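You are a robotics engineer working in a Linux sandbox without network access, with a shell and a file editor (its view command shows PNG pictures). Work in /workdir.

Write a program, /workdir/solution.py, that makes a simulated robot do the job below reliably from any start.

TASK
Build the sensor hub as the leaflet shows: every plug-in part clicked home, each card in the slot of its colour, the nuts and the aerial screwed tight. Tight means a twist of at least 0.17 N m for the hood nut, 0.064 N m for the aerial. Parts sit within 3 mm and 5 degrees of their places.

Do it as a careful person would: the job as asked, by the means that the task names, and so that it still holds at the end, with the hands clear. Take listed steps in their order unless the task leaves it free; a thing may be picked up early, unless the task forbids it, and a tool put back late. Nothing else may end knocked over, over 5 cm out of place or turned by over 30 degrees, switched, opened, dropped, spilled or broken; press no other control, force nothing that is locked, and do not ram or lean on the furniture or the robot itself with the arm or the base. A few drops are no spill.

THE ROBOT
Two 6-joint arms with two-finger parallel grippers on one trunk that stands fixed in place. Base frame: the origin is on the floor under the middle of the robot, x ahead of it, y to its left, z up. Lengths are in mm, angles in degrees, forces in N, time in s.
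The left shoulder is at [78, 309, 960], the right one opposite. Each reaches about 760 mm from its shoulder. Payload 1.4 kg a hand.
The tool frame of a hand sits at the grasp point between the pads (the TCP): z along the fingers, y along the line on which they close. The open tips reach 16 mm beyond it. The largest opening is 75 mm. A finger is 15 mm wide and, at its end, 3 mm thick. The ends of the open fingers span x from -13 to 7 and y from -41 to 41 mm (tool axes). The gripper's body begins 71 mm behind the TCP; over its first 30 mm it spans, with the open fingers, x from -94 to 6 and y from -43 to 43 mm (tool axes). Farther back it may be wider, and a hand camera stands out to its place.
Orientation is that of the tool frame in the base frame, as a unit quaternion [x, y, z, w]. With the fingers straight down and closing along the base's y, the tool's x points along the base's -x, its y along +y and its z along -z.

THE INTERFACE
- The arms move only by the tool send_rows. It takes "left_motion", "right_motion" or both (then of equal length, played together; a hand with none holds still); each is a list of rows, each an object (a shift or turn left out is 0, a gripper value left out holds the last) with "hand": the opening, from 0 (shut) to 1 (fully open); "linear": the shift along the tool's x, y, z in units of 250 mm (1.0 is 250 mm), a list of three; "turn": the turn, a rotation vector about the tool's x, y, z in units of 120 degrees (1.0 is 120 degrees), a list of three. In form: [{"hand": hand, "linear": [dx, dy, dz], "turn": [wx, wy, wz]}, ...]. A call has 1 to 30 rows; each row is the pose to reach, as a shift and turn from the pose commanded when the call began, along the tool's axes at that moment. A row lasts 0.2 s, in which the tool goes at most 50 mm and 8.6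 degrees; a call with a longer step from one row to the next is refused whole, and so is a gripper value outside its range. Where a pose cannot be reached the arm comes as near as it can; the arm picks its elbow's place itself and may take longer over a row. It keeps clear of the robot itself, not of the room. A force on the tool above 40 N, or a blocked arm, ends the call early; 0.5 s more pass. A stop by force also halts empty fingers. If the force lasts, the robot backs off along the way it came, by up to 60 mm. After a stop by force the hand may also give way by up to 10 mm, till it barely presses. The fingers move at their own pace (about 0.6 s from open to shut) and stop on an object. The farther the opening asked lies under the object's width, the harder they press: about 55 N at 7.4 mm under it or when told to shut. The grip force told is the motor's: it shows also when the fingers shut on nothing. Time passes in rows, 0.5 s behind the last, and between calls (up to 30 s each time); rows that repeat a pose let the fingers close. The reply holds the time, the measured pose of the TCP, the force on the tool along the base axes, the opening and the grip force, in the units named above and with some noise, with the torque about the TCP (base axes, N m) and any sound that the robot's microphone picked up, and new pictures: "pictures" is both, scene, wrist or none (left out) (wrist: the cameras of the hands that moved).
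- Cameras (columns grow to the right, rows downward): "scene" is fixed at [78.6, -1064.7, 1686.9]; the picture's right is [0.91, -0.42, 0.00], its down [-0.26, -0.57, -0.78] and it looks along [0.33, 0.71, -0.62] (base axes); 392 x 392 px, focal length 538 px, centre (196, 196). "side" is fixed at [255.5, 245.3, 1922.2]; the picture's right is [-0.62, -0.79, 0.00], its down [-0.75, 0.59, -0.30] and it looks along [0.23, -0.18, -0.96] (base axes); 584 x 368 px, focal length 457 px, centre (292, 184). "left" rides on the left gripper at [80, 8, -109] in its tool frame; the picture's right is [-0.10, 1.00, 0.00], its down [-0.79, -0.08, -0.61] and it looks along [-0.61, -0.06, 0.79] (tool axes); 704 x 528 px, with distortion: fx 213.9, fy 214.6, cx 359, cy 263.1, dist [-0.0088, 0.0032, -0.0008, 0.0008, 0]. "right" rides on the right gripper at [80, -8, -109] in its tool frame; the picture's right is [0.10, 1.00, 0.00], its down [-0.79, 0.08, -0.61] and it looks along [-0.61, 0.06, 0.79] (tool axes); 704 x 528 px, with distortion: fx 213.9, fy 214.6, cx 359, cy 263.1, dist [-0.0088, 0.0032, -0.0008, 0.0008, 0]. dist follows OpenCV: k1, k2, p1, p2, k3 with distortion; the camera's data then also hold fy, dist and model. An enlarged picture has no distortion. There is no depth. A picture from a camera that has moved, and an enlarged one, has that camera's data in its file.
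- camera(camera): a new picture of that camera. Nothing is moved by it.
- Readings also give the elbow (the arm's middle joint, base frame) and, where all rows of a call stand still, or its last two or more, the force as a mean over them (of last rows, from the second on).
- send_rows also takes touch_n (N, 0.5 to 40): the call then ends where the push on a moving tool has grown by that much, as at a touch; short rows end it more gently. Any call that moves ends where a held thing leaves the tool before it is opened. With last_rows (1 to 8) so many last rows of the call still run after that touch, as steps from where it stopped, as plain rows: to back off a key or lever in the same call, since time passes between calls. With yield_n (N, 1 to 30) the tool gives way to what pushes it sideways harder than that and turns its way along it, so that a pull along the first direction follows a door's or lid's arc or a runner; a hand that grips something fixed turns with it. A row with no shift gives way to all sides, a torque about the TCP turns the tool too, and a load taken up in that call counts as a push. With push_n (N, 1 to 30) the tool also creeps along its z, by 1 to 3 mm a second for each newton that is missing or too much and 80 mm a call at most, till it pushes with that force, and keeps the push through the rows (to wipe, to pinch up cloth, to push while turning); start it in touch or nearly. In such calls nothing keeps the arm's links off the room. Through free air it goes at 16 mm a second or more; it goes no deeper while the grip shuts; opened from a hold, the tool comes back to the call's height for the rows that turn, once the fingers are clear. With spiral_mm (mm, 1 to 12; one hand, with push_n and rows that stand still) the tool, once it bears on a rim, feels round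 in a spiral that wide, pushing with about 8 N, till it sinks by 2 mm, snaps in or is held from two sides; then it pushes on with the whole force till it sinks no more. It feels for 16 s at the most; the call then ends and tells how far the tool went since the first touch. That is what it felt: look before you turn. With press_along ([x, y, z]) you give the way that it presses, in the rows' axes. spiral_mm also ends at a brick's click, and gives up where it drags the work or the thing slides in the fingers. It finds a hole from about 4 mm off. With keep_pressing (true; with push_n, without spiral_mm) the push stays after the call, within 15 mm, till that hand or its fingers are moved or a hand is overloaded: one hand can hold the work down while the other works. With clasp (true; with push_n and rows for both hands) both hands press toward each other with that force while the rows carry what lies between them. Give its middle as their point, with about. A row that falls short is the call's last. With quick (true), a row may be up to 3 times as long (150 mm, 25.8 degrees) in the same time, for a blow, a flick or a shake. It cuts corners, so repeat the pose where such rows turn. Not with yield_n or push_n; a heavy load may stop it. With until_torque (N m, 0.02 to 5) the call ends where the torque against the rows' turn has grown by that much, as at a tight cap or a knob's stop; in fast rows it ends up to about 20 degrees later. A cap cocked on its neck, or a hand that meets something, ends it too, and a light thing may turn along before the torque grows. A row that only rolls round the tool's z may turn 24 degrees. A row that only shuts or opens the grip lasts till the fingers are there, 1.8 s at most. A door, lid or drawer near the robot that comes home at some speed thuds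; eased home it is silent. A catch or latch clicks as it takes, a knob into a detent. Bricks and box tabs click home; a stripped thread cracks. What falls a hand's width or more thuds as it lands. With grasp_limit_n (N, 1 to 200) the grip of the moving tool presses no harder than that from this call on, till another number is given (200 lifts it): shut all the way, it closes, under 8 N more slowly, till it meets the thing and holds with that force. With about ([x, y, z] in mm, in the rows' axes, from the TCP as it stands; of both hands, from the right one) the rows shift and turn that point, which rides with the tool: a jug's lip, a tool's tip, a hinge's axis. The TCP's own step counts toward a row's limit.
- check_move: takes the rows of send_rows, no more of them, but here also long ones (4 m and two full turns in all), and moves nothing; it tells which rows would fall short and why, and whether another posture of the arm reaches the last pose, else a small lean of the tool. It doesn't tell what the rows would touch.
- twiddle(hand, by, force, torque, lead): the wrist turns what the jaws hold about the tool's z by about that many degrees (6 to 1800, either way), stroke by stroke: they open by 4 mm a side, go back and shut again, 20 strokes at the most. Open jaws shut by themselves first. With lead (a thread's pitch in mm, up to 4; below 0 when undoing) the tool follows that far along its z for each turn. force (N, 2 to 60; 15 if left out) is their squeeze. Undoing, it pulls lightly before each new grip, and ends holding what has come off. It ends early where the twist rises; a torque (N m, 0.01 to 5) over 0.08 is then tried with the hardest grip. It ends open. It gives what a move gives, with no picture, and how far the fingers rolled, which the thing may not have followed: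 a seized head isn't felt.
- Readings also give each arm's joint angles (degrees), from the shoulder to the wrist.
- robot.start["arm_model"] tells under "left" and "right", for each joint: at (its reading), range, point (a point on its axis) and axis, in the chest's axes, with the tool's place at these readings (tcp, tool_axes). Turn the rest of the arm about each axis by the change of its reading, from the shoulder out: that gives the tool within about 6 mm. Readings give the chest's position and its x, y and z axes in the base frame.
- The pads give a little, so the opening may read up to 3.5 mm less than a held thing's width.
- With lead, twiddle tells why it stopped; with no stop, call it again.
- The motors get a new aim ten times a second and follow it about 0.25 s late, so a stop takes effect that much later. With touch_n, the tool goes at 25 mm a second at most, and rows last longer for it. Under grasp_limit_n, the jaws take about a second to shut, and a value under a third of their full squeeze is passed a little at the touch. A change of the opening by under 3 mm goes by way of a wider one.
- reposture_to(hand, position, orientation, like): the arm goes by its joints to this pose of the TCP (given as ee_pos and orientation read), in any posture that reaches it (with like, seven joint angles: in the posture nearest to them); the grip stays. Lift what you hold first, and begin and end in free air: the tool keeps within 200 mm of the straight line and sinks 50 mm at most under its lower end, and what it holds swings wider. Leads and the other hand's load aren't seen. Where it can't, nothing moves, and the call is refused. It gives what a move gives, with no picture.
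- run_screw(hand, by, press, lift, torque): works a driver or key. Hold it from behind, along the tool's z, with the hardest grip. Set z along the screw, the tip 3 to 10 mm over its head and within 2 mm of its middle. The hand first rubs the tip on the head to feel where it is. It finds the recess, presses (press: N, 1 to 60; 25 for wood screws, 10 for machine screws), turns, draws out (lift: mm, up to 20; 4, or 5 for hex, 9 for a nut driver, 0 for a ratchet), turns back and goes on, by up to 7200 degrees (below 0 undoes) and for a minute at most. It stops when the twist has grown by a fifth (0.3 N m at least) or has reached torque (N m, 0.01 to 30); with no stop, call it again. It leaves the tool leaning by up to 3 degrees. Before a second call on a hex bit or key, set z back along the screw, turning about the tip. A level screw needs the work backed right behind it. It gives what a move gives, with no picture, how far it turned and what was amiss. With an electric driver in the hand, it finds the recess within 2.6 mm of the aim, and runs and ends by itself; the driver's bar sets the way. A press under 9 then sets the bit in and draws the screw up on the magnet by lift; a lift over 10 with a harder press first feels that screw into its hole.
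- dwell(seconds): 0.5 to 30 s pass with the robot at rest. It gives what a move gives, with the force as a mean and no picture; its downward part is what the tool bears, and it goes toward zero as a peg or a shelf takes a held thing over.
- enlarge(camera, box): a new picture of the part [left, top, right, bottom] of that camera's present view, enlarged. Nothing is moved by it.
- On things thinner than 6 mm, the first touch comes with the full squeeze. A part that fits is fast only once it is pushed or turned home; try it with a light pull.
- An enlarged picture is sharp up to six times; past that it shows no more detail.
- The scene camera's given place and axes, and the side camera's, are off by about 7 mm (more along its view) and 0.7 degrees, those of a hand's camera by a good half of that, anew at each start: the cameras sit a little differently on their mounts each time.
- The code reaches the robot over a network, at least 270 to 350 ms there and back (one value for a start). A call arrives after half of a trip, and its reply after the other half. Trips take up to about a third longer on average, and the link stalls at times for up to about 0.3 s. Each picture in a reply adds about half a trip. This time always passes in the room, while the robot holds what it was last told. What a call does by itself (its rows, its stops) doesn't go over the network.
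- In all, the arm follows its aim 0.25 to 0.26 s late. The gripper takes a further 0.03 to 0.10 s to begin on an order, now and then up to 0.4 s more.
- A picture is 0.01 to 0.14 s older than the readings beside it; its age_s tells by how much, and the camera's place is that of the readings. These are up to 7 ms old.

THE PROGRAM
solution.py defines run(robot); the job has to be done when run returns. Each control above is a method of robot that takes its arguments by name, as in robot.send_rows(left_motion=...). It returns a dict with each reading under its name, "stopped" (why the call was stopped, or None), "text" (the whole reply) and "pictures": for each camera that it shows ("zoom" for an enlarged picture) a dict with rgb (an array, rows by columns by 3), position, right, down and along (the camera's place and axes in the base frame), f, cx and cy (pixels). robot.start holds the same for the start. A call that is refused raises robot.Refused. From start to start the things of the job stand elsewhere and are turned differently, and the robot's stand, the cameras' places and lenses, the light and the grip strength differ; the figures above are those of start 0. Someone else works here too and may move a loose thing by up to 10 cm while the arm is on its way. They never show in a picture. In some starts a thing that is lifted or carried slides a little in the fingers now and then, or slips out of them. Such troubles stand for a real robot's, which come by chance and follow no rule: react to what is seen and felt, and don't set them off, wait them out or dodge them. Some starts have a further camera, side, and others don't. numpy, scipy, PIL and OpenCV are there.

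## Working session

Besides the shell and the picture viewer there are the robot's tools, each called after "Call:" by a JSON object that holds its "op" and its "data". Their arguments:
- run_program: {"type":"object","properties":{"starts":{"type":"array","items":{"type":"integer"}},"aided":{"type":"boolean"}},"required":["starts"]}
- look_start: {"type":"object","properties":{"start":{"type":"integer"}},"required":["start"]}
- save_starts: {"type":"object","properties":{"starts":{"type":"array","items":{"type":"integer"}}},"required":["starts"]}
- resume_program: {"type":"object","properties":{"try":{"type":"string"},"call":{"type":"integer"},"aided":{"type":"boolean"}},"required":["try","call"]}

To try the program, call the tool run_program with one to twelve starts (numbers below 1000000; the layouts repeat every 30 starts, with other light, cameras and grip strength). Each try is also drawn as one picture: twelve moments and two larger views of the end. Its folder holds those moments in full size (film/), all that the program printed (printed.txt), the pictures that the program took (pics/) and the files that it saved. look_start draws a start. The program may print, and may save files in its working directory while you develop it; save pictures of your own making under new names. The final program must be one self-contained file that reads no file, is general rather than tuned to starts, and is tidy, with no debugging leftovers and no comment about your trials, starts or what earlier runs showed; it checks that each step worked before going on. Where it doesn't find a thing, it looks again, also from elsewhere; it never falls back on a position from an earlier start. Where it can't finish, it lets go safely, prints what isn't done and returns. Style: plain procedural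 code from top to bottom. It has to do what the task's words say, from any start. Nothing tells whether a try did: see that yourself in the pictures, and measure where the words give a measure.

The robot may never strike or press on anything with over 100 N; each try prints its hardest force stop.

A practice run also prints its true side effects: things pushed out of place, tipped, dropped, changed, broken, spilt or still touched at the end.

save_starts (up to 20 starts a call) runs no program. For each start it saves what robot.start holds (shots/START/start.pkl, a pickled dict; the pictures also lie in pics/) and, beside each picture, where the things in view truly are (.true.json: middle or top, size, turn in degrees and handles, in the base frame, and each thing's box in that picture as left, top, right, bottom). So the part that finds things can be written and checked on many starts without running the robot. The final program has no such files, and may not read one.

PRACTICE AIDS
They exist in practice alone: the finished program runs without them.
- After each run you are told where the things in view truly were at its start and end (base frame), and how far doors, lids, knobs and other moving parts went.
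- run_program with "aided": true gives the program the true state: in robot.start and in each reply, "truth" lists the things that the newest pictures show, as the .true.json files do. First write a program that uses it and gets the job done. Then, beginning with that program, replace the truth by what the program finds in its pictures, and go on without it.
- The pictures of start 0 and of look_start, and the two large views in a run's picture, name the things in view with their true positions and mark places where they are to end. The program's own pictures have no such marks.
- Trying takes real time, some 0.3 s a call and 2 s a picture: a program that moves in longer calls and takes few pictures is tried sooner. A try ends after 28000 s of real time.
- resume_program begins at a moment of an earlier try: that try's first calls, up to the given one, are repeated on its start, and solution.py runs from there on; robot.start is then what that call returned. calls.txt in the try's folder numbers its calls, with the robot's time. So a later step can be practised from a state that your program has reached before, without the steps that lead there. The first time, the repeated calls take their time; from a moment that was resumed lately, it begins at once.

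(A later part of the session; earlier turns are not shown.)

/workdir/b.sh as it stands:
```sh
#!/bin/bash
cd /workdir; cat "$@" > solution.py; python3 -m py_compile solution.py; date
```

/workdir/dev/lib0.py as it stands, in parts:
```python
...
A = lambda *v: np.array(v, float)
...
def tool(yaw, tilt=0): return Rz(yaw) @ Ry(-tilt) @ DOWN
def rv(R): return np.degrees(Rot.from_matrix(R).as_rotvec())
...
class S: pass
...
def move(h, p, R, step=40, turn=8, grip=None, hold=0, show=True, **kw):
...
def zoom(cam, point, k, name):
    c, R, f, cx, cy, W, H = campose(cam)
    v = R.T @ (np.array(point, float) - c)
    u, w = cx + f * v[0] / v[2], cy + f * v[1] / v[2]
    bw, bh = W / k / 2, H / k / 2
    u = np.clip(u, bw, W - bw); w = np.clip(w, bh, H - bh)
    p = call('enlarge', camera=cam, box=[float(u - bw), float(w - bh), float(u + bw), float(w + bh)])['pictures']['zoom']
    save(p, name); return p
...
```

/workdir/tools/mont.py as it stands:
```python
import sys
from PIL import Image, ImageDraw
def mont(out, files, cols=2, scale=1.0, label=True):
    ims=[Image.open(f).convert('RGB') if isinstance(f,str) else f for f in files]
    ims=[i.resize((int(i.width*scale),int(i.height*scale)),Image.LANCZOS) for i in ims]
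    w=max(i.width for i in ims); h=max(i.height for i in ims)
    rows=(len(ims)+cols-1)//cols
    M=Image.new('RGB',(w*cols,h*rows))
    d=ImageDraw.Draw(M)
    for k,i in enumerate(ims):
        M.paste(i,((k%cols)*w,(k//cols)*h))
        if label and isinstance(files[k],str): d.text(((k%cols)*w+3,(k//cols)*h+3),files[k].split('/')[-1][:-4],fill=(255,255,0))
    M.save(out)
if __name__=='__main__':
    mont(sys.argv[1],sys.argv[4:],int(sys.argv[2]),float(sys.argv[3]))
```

View /workdir/v/a.png

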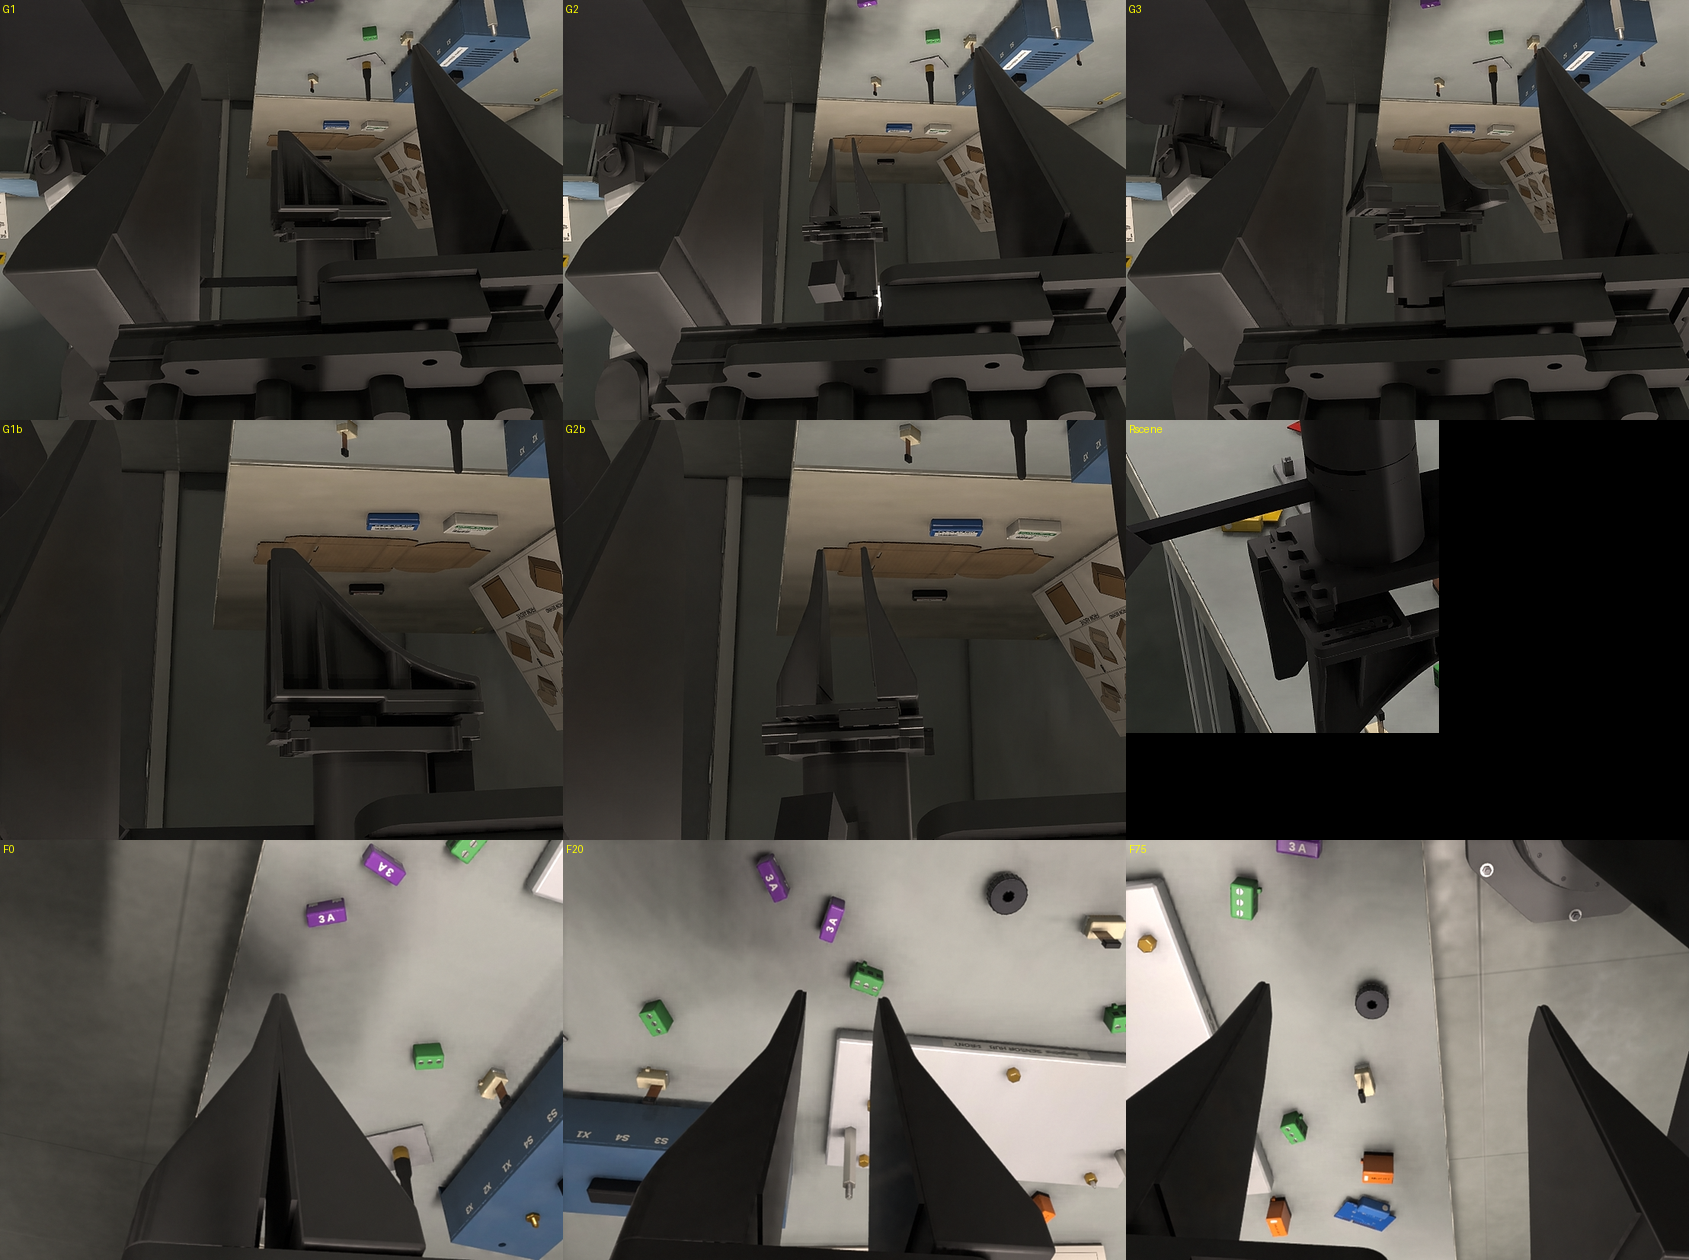

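```bash
cd /workdir; cat >> dev/lib0.py <<'E'
R0 = np.array([[0, 0, 1.], [0, 1, 0], [-1, 0, 0]])
def ik(h, p, R):
    s = 1 if h == 'left' else -1
    w = p - 166.3 * R[..., 2] - 44 * R[..., 0] - A(60, 300 * s, 960)
    a1 = np.arctan2(w[..., 1], w[..., 0]); c, n = np.cos(a1), np.sin(a1)
    M = R @ R0.T
    M = np.stack([c[..., None] * M[..., 0, :] + n[..., None] * M[..., 1, :], -n[..., None] * M[..., 0, :] + c[..., None] * M[..., 1, :], M[..., 2, :] + 0 * c[..., None]], -2)
    a6 = np.arcsin(np.clip(M[..., 1, 0], -1, 1)); pit = np.arctan2(-M[..., 2, 0], M[..., 0, 0]); a7 = np.arctan2(-M[..., 1, 2], M[..., 1, 1])
    r = np.hypot(w[..., 0], w[..., 1]) - 20 - 74 * np.cos(pit); z = w[..., 2] + 74 * np.sin(pit)
    L1, L2 = 264, np.hypot(245, 60); d = np.hypot(r, z)
    el = np.arccos(np.clip((d * d - L1 * L1 - L2 * L2) / (2 * L1 * L2), -1, 1))
    q2 = np.arctan2(r, z) - np.arctan2(L2 * np.sin(el), L1 + L2 * np.cos(el))
    q4 = el + np.arctan2(60, 245)
    q5 = pit - q2 - q4 + np.pi / 2
    return np.degrees(np.stack([-s * a1, q2, q4, q5, s * a6 + np.pi / 2, -s * a7], -1)), L1 + L2 - d
LO, HI = A(-148, -88, 2, -88, 2, -118), A(173, 118, 175, 88, 178, 118)
def margin(h, p, R):
    q, slack = ik(h, p, R)
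    return np.minimum(np.minimum(q - LO, HI - q).min(-1), slack)
def lookpose(h, point, dist, yaw, tilt, off):
    s = 1 if h == 'left' else -1
    R = tool(yaw, tilt); a = np.radians(37.5 - off)
    return np.array(point, float) - R @ (A(80, 8 * s, -109) + dist * A(-np.sin(a), -0.06 * s, np.cos(a))), R
def hop(h, p, R, z=930, **kw):
    p0, Rc = S.cmd[h]
    if np.linalg.norm((p - p0)[:2]) > 60 or np.linalg.norm(rv(Rc.T @ R)) > 20:
        if p0[2] < z - 5: move(h, A(p0[0], p0[1], z), Rc, show=False)
        if np.linalg.norm(rv(Rc.T @ R)) > 120: move(h, A(p[0], p[1], max(z, p[2])), tool(0, 10), show=False)
        move(h, A(p[0], p[1], max(z, p[2])), R, show=False)
    return move(h, p, R, **kw)
def extra(r):
    return [l for l in r['text'].split('\n') if not l.startswith(('left', 'right', 'time', 'chest'))]
E
cat > /tmp/t.py <<'E'
exec(open('/workdir/dev/lib0.py').read())
print(ik('right',A(398.5,-150.4,850.9),Rot.from_quat([0.002, 1.0, -0.002, -0.003]).as_matrix()))
print(ik('left',A(277.6, 435.0, 1006.1),Rot.from_quat([-0.001, 1.0, 0.005, -0.009]).as_matrix()))
import glob
d=pickle.load(open('/workdir/runs/003_start0/G1.pkl','rb'))['r']
print(ik('left',A(*d['left_ee_pos']),Rot.from_quat(d['left_orientation']).as_matrix()),d['left_joint angles'])
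for z in (760,780,840,900,960,1020):
  for t in (-30,-15,0,10,20,30,40,50):
    xs=np.arange(100,800,2.); P=np.stack([xs+60,0*xs+300,0*xs+z],-1)
    m=margin('left',P,np.broadcast_to(tool(0,t),(len(xs),3,3)))
    ok=xs[m>2]; print(f't{t}:',(int(ok.min()),int(ok.max())) if len(ok) else None,end=' ')
  print('z',z)
E
python3 /tmp/t.py
```

```text
(array([21.37, 35.75, 87.29, 57.36, 90.09, 21.6 ]), np.float64(102.627155491839))
(array([-26.76,   5.65,  92.92,  82.1 ,  90.98, -26.64]), np.float64(118.2683743472781))
(array([  9.1 ,  -4.59,  99.43,  71.86,  57.81, -66.59]), np.float64(137.60000838911623)) [9.0, -4.6, 0.0, 99.4, 71.9, 57.7, -66.6]
t-30: (100, 352) t-15: (100, 426) t0: (100, 488) t10: (102, 530) t20: (146, 572) t30: (192, 614) t40: (234, 654) t50: (270, 688) z 760
t-30: (100, 344) t-15: (100, 422) t0: (100, 486) t10: (100, 528) t20: (134, 570) t30: (182, 612) t40: (230, 652) t50: (270, 688) z 780
t-30: (100, 312) t-15: (100, 398) t0: (100, 474) t10: (100, 516) t20: (100, 560) t30: (100, 604) t40: (120, 646) t50: (242, 684) z 840
t-30: (100, 252) t-15: (100, 356) t0: (100, 448) t10: (100, 498) t20: (100, 542) t30: (100, 586) t40: (100, 630) t50: (140, 672) z 900
t-30: None t-15: (100, 266) t0: (100, 398) t10: (100, 466) t20: (100, 514) t30: (100, 560) t40: (100, 608) t50: (100, 654) z 960
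t-30: None t-15: None t0: (168, 282) t10: (110, 402) t20: (100, 476) t30: (100, 526) t40: (100, 576) t50: (100, 626) z 1020
```

```bash
cd /workdir; cat > dev/e2.py <<'E'
def views(h, name, pt, specs, z=900):
    for i, (dist, yaw, tilt, off, k) in enumerate(specs):
        p, R = lookpose(h, pt, dist, yaw, tilt, off)
        if margin(h, p, R) < 1: print('skip', name, i, ik(h, p, R)); continue
        hop(h, p, R, z=z, hold=2)
        zoom(h, pt, k, f'{name}{i}')
def main(robot):
    four = [(160, -100, 0, 15, 6), (160, -30, 10, 15, 6), (160, 30, 20, 10, 6), (160, 100, 0, 15, 6), (170, 0, 0, 35, 6)]
    move('right', (300, -400, 1000), tool(0))
    def rel(h, pt): 
        az = np.degrees(np.arctan2(pt[1] - (300 if h == 'left' else -300), pt[0] - 60))
        return [(d, y + az, t, o, k) for d, y, t, o, k in four]
    for name, pt in [('term', (379, 170, 749)), ('relay', (310, 330, 753)), ('fuse', (355, 220, 749)), ('card', (421, 340, 744))]:
        views('left', name, pt, rel('left', pt), z=830)
    views('left', 'rack', (330, 445, 750), [(200, 0, 0, 30, 4), (180, 70, 10, 15, 4), (180, -60, 10, 15, 4)])
    views('left', 'board', (559, 392, 765), [(280, 0, 10, 35, 2), (260, 40, 25, 20, 2), (260, -30, 25, 20, 2)])
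    for j, dy in enumerate((-75, 0, 75)):
        views('left', f'bd{j}_', (559, 392 + dy, 765), [(200, -9, 10, 33, 3), (180, -9, 30, 15, 3)])
    views('left', 'chas', (493, 100, 750), [(330, -20, 10, 35, 2), (260, -30, 30, 15, 2)])
    views('left', 'post', (515, 228, 790), [(170, -20, 30, 10, 4), (170, -60, 20, 10, 4)])
    hop('left', A(300, 400, 1000), tool(0))
    for name, pt in [('flex', (374, -247, 759)), ('nut', (447, -258, 746))]:
        views('right', name, pt, rel('right', pt), z=900)
    views('right', 'aer', (370, -333, 770), [(200, 0, 20, 10, 4), (200, 60, 30, 10, 4), (220, 0, 0, 35, 6)])
    views('right', 'hood', (509, -136, 800), [(280, 20, 20, 30, 2), (260, 70, 25, 20, 2), (260, -20, 25, 20, 2)], z=950)
E
./b.sh dev/lib0.py dev/e2.py
```

```text
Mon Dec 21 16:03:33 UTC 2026
```

Call:
{"op": "run_program", "data": {"starts": [1], "aided": true}}

```text
start 1: the program ran to its end; ended at 301 s after 192 calls; force stops 0; side effects: none; picture: runs/004_start1/film.png
truly, at the start (base frame, mm): hub chassis middle [493.0, 100.0, 786.0], turned -91.0 degrees; main board middle [559.0, 392.0, 765.0], turned -99.0 degrees; hub hood middle [509.0, -136.0, 780.0], turned -176.0 degrees; blue sensor card middle [363.0, 596.0, 744.0], turned 168.0 degrees; yellow sensor card middle [288.0, 519.0, 748.0], turned -5.0 degrees; red sensor card middle [421.0, 340.0, 744.0], turned -55.0 degrees; relay middle [287.0, 131.0, 753.0], turned -55.0 degrees; relay middle [310.0, 330.0, 753.0], turned 34.0 degrees; relay middle [336.0, -77.0, 753.0], turned -65.0 degrees; fuse carrier middle [355.0, 220.0, 749.0], turned 175.0 degrees; fuse carrier middle [320.0, 85.0, 749.0], turned -158.0 degrees; flex connector middle [294.0, -221.0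, 759.0], turned 109.0 degrees; flex connector middle [560.0, -395.0, 759.0], turned 89.0 degrees; flex connector middle [374.0, -247.0, 759.0], turned 133.0 degrees; flex connector middle [577.0, -227.0, 759.0], turned 99.0 degrees; terminal plug middle [379.0, 170.0, 749.0], turned -102.0 degrees
truly, at the end (base frame, mm): hub chassis middle [493.0, 100.0, 786.0], turned -91.0 degrees; main board middle [559.0, 392.0, 765.0], turned -99.0 degrees; hub hood middle [509.0, -136.0, 780.0], turned -176.0 degrees; blue sensor card middle [363.0, 596.0, 744.0], turned 168.0 degrees; yellow sensor card middle [288.0, 519.0, 748.0], turned -5.0 degrees; red sensor card middle [421.0, 340.0, 744.0], turned -55.0 degrees; relay middle [287.0, 131.0, 753.0], turned -55.0 degrees; relay middle [310.0, 330.0, 753.0], turned 34.0 degrees; relay middle [336.0, -77.0, 753.0], turned -65.0 degrees; fuse carrier middle [355.0, 220.0, 749.0], turned 175.0 degrees; fuse carrier middle [320.0, 85.0, 749.0], turned -158.0 degrees; flex connector middle [294.0, -221.0, 759.0], turned 109.0 degrees; flex connector middle [560.0, -395.0, 759.0], turned 89.0 degrees; flex connector middle [374.0, -247.0, 759.0], turned 133.0 degrees; flex connector middle [577.0, -227.0, 759.0], turned 99.0 degrees; terminal plug middle [348.0, 106.0, 749.0], turned -128.0 degrees
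0.5] w 75.2 stop None t 184.0 []
122 left cmd [497.34 236.77 826.94] err [ 2.16 -0.07  7.36] [ 0.15 -0.38  0.5 ] F [-0.4, -0.5, 0.2] w 75.2 stop None t 189.0 []
126 left cmd [510.46 240.26 829.79] err [0.64 0.44 7.01] [ 0.29 -0.46  0.56] F [0.4, 0.5, 0.9] w 75.2 stop None t 194.5 []
130 left cmd [ 300.  400. 1000.] err [ 4.8  0.1 -2.1] [-0.34 -0.34 -1.03] F [1.1, 0.2, -0.5] w 75.2 stop None t 200.2 []
132 right cmd [ 372.26 -265.76  797.82] err [ 2.64 -0.34  5.98] [ 0.08 -0.73  0.1 ] F [-0.5, 0.1, 0.7] w 75.1 stop None t 205.2 []
136 right cmd [ 384.45 -252.6   800.49] err [3.25 1.2  5.41] [ 0.69 -0.63 -0.57] F [-0.1, -0.1, 1.0] w 75.1 stop None t 211.7 []
140 right cmd [ 370.77 -251.74  792.03] err [ 2.33 -0.26  4.47] [-0.13 -0.71 -0.49] F [-0.4, 0.4, 0.2] w 75.1 stop None t 218.0 []
144 right cmd [ 369.22 -228.78  797.82] err [1.98 2.28 3.98] [ 0.59 -0.56 -0.36] F [-0.3, 0.1, 0.6] w 75.1 stop None t 224.8 []
148 right cmd [ 445.94 -237.09  819.84] err [1.86 1.59 6.36] [ 0.31 -1.01  0.63] F [-0.4, 0.2, 1.4] w 75.1 stop None t 232.2 []
152 right cmd [ 444.16 -276.62  784.82] err [2.24 0.42 5.98] [-0.03 -0.81  0.48] F [0.3, 0.3, 0.8] w 75.1 stop None t 239.5 []
156 right cmd [ 457.1  -264.2   787.49] err [3.6  1.7  7.71] [ 0.68 -0.82 -0.33] F [-0.3, -0.2, 0.0] w 75.1 stop None t 245.9 []
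160 right cmd [ 443.5  -262.54  779.03] err [ 3.1  -0.96  5.67] [-0.4  -0.93 -0.84] F [0.1, 0.0, 1.3] w 75.1 stop None t 252.4 []
164 right cmd [ 443.3  -239.53  784.82] err [2.9  2.03 7.28] [ 0.85 -0.78 -0.51] F [0.0, -0.2, 0.6] w 75.1 stop None t 259.6 []
168 right cmd [ 519.4  -252.36  806.84] err [-6.7   2.96 -1.54] [ 0.24 -0.22  7.25] F [-1.8, 0.5, -0.1] w 75.1 stop None t 267.1 []
172 right cmd [ 335.   -337.    830.05] err [  7.1  -21.2    3.15] [-0.55 -0.55  6.43] F [-0.3, 0.3, 0.3] w 75.1 stop None t 272.8 []
176 right cmd [ 351.02 -373.88  823.06] err [ 10.88 -19.92   2.84] [-0.89 -0.58  6.48] F [1.2, 0.2, 0.6] w 75.1 stop None t 278.7 []
180 right cmd [ 440.4  -338.2   880.79] err [ 6.2  -8.3   6.21] [ 0.34 -1.15  6.77] F [0.9, -0.1, 0.1] w 75.1 stop None t 284.7 []
184 right cmd [ 496.19 -150.03  973.3 ] err [-20.49  -3.77  -7.5 ] [-0.35  0.98  6.99] F [1.4, -0.4, -0.8] w 75.1 stop None t 289.8 []
187 right cmd [ 496.62 -192.24  926.71] err [-13.72  -2.36   5.59] [-0.38 -0.84  6.4 ] F [-2.6, 0.0, -0.1] w 75.1 stop None t 294.1 []
191 right cmd [ 452.76 -123.62  926.71] err [-21.26  -7.18   5.89] [ 0.63 -0.81  7.  ] F [-0.2, 0.1, 1.0] w 75.1 stop None t 300.5 []
```

```bash
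cd /workdir; R=runs/004_start1; grep -n 'skip\|stop [^N]' $R/printed.txt; sed -n 1,8p $R/printed.txt; python3 tools/mont.py v/a.png 4 0.62 $R/term[0-3].png $R/relay[0-3].png $R/fuse[0-3].png $R/flex[0-3].png
```

```text
25:skip board 0 (array([-10.38,  66.49,  13.76,  89.91,  88.21, -10.22]), np.float64(-58.5211533761518))
28:skip bd0_ 0 (array([ -1.15,  74.2 ,  13.76,  82.19,  88.25, -10.  ]), np.float64(-32.9110298380383))
30:skip bd1_ 0 (array([ -8.74,  74.39,  13.76,  82.32,  86.97, -17.49]), np.float64(-39.549146294003094))
32:skip bd2_ 0 (array([-16.04,  74.83,  13.76,  82.33,  85.79, -24.7 ]), np.float64(-55.680288215843575))
34:skip chas 0 (array([23.11, 61.48, 13.76, 94.78, 90.54,  3.06]), np.float64(-34.57563033359702))
1 right cmd [ 300. -400. 1000.] err [-1.   0.   0.4] [-0.92 -0.34 -0.46] F [-2.1, 1.1, -0.7] w 75.1 stop None t 2.2 []
4 left cmd [370.36 153.26 787.82] err [ 1.04 -0.76  4.78] [-0.6  -0.33  0.84] F [-0.1, -0.3, 0.3] w 75.2 stop None t 9.8 []
8 left cmd [387.47 161.7  790.49] err [ 1.83 -1.1   5.11] [ 0.29 -0.64 -0.59] F [-0.5, -1.6, 0.9] w 75.2 stop None t 15.6 []
12 left cmd [373.32 170.83 782.03] err [ 1.68 -2.13  4.57] [-0.48 -0.11 -0.46] F [0.0, -0.6, 0.2] w 75.2 stop None t 21.3 []
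16 left cmd [381.39 188.69 787.82] err [ 1.71 -0.39  4.78] [ 0.27 -0.52 -0.49] F [0.0, -0.7, 1.2] w 75.2 stop None t 27.8 []
20 left cmd [447.05 144.64 809.84] err [3.35 0.56 8.36] [-0.15 -0.79  0.61] F [0.2, -0.1, 0.9] w 75.2 stop None t 34.5 []
24 left cmd [310.56 311.17 791.82] err [ 1.44 -0.97  3.48] [ 0.32 -0.33  0.16] F [-1.1, 0.0, 1.8] w 75.2 stop None t 40.3 []
28 left cmd [321.43 326.85 794.49] err [1.87 0.65 4.11] [ 0.59 -0.44 -0.42] F [0.2, -0.5, 0.0] w 75.2 stop None t 46.2 []
```

View /workdir/v/a.png

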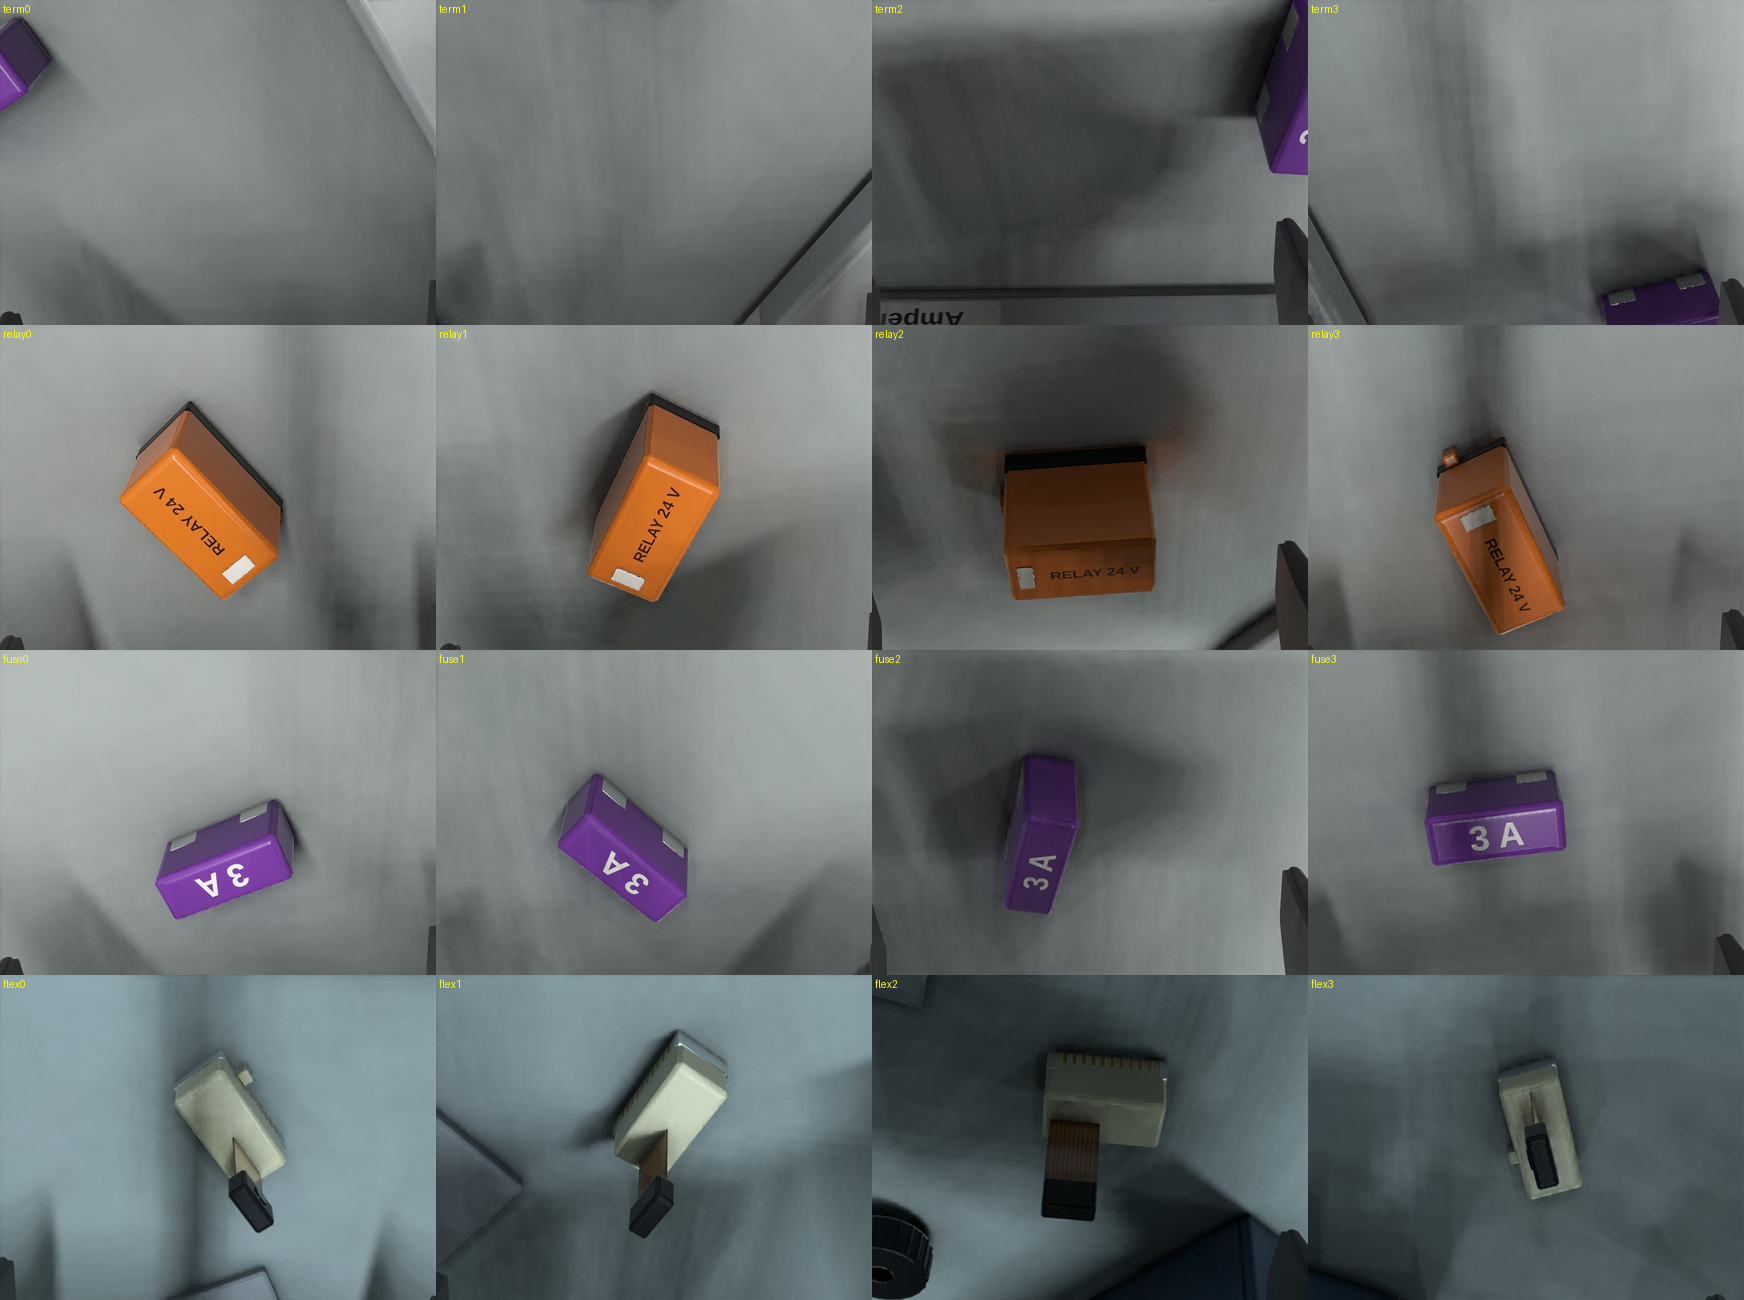

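```bash
cd /workdir; R=runs/004_start1; python3 tools/mont.py v/a.png 3 0.85 $R/bd?_1.png $R/board[12].png $R/chas1.png $R/post?.png $R/rack1.png; python3 tools/mont.py v/b.png 4 0.6 $R/card[0-3].png $R/nut[0-3].png $R/aer?.png $R/rack0.png $R/hood?.png $R/rack2.png
```

```text
(no output)
```

View /workdir/v/a.png

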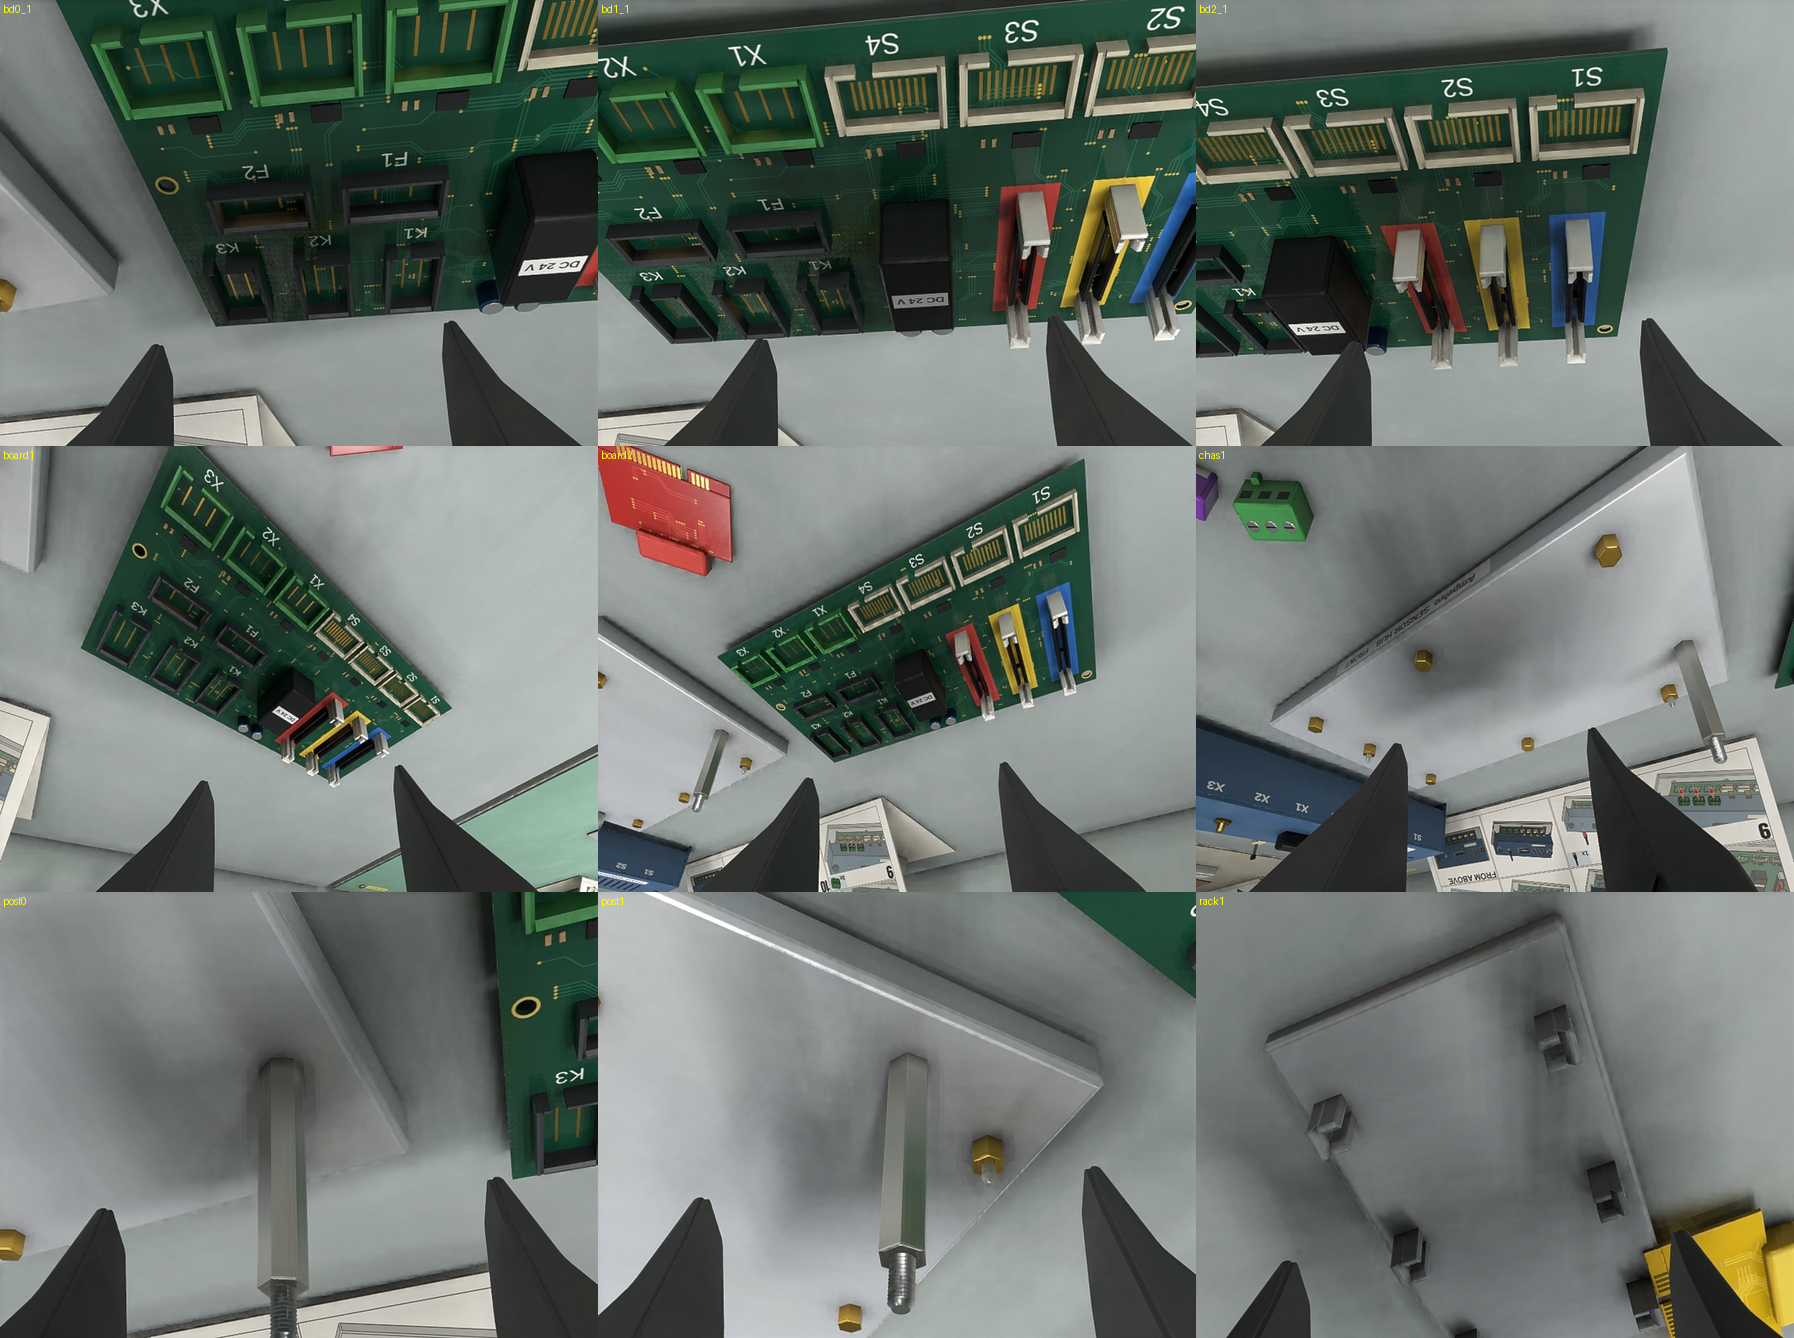

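View /workdir/v/b.png

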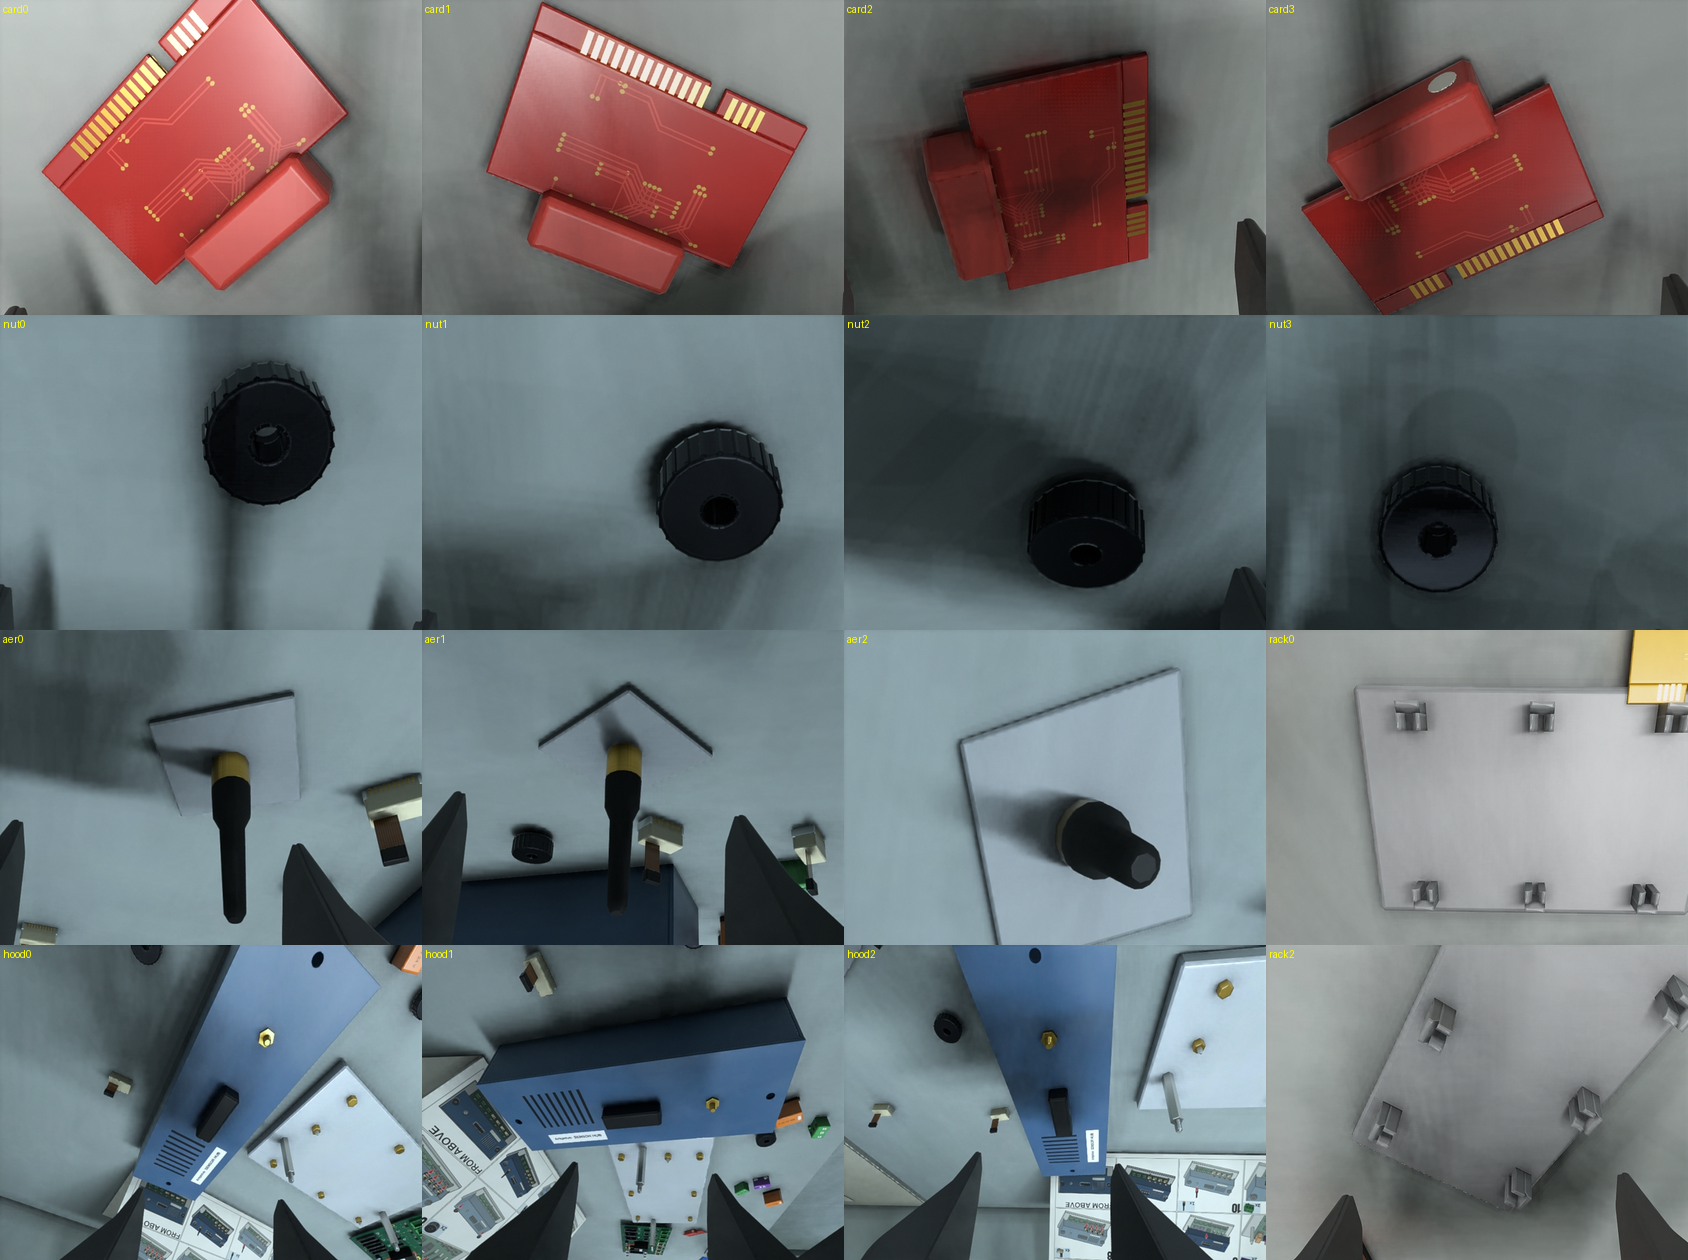

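```bash
cd /workdir; cat > dev/e3.py <<'E'
def main(robot):
    # start 2: chassis (580,90)
    post = A(605, 218, 800)
    R = tool(-5, 35)
    hop('left', post - 90 * R[:, 2], R, hold=2)
    zoom('left', post, 2.5, 'a0')
    move('left', post, R, step=15, hold=2)
    zoom('left', post, 2.5, 'a1')
    move('left', post, R, grip=0, hold=5)
    for k in range(1, 5):
        move('left', post + A(-25 * k, 25*k, 0), R, step=5, hold=1)
    zoom('left', post+A(-100,100,0), 2.5, 'a2')
    move('left', S.cmd['left'][0], R, grip=75, hold=4)
    move('left', S.cmd['left'][0] + A(-30, 0, 120), R, hold=1)
    move('left', (300, 500, 980), tool(30), hold=1)
    zoom('side', (620, 90, 750), 4, 'chassis')
    for i,(dx,dy) in enumerate([(30,60),(30,-60),(-30,60),(-30,-60)]): zoom('side', (651+dx, 427+dy, 750), 6, f'sb{i}')
    zoom('side', (731, -290, 800), 5, 'hood')
E
./b.sh dev/lib0.py dev/e3.py
```

```text
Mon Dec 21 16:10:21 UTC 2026
```

Call:
{"op": "run_program", "data": {"starts": [2], "aided": true}}

```text
start 2: the program ran to its end; ended at 32 s after 20 calls; force stops 0; side effects: none; picture: runs/005_start2/film.png
truly, at the start (base frame, mm): hub chassis middle [580.0, 90.0, 786.0], turned -90.0 degrees; main board middle [651.0, 427.0, 765.0], turned -85.0 degrees; hub hood middle [731.0, -290.0, 780.0], turned -45.0 degrees; blue sensor card middle [485.0, 524.0, 747.0], turned -90.0 degrees; yellow sensor card middle [384.0, 443.0, 744.0], turned -70.0 degrees; red sensor card middle [507.0, 463.0, 770.0], turned 31.0 degrees; relay middle [609.0, 266.0, 753.0], turned -88.0 degrees; relay middle [466.0, -10.0, 753.0], turned -113.0 degrees; relay middle [397.0, 532.0, 753.0], turned -22.0 degrees; fuse carrier middle [407.0, 319.0,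 749.0], turned -82.0 degrees; fuse carrier middle [611.0, -126.0, 749.0], turned -99.0 degrees; flex connector middle [387.0, -18.0, 759.0], turned -7.0 degrees; flex connector middle [413.0, 61.0, 759.0], turned -70.0 degrees; flex connector middle [456.0, -225.0, 759.0], turned -39.0 degrees; flex connector middle [426.0, -116.0, 759.0], turned 78.0 degrees; terminal plug middle [364.0, -149.0, 749.0], turned 76.0 degrees
truly, at the end (base frame, mm): hub chassis middle [548.0, 146.0, 786.0], turned -73.0 degrees; main board middle [652.0, 428.0, 765.0], turned -85.0 degrees; hub hood middle [731.0, -290.0, 780.0], turned -45.0 degrees; blue sensor card middle [485.0, 524.0, 747.0], turned -90.0 degrees; yellow sensor card middle [384.0, 443.0, 744.0], turned -70.0 degrees; red sensor card middle [507.0, 463.0, 770.0], turned 31.0 degrees; relay middle [597.0, 298.0, 753.0], turned -131.0 degrees; relay middle [466.0, -10.0, 753.0], turned -113.0 degrees; relay middle [397.0, 532.0, 753.0], turned -22.0 degrees; fuse carrier middle [407.0, 319.0, 749.0], turned -82.0 degrees; fuse carrier middle [611.0, -126.0, 749.0], turned -99.0 degrees; flex connector middle [387.0, -18.0, 759.0], turned -7.0 degrees; flex connector middle [413.0, 61.0, 759.0], turned -70.0 degrees; flex connector middle [456.0, -225.0, 759.0], turned -39.0 degrees; flex connector middle [426.0, -116.0, 759.0], turned 78.0 degrees; terminal plug middle [364.0, -149.0, 749.0], turned 76.0 degrees
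2 left cmd [553.57 222.5  873.72] err [-0.37 -3.5   7.68] [-0.55 -0.65 -0.21] F [0.4, 0.2, 1.4] w 75.2 stop None t 4.0 []
4 left cmd [605. 218. 800.] err [-5.1 -2.   3.1] [-0.1   0.42  0.04] F [-3.0, 0.3, 0.6] w 75.2 stop None t 7.2 []
6 left cmd [605. 218. 800.] err [-3.6  0.8  3.6] [-0.31  0.21  1.06] F [-3.6, 0.0, 2.2] w 9.9 stop None t 10.3 []
7 left cmd [580. 243. 800.] err [ 20.8 -21.3   2.7] [-1.42 -4.49 -1.04] F [10.1, -6.7, 0.8] w 10.4 stop None t 12.9 []
8 left cmd [555. 268. 800.] err [ 24.1 -31.8   2.4] [-2.05 -5.41 -3.76] F [8.0, -9.3, -0.1] w 11.0 stop None t 15.6 []
9 left cmd [530. 293. 800.] err [ 22.8 -36.1   2.7] [-2.31 -5.07 -5.17] F [8.4, -9.7, 0.8] w 11.2 stop None t 18.3 []
10 left cmd [505. 318. 800.] err [ 24.5 -38.5   3. ] [-2.69 -4.83 -6.62] F [7.1, -10.0, -0.6] w 11.5 stop None t 20.9 []
12 left cmd [505. 318. 800.] err [ 3.2 -4.  -5.1] [-0.68  0.05 -1.23] F [1.8, -0.7, -1.0] w 75.0 stop None t 23.9 []
13 left cmd [475. 318. 920.] err [-0.7 -3.4 -9.1] [-0.53  0.77 -0.83] F [-0.2, -0.1, -0.7] w 75.0 stop None t 25.8 []
14 left cmd [300. 500. 980.] err [ 1.  -2.6 -1.1] [ 0.15 -0.55  0.38] F [-1.8, -0.7, -0.4] w 75.0 stop None t 28.2 []
```

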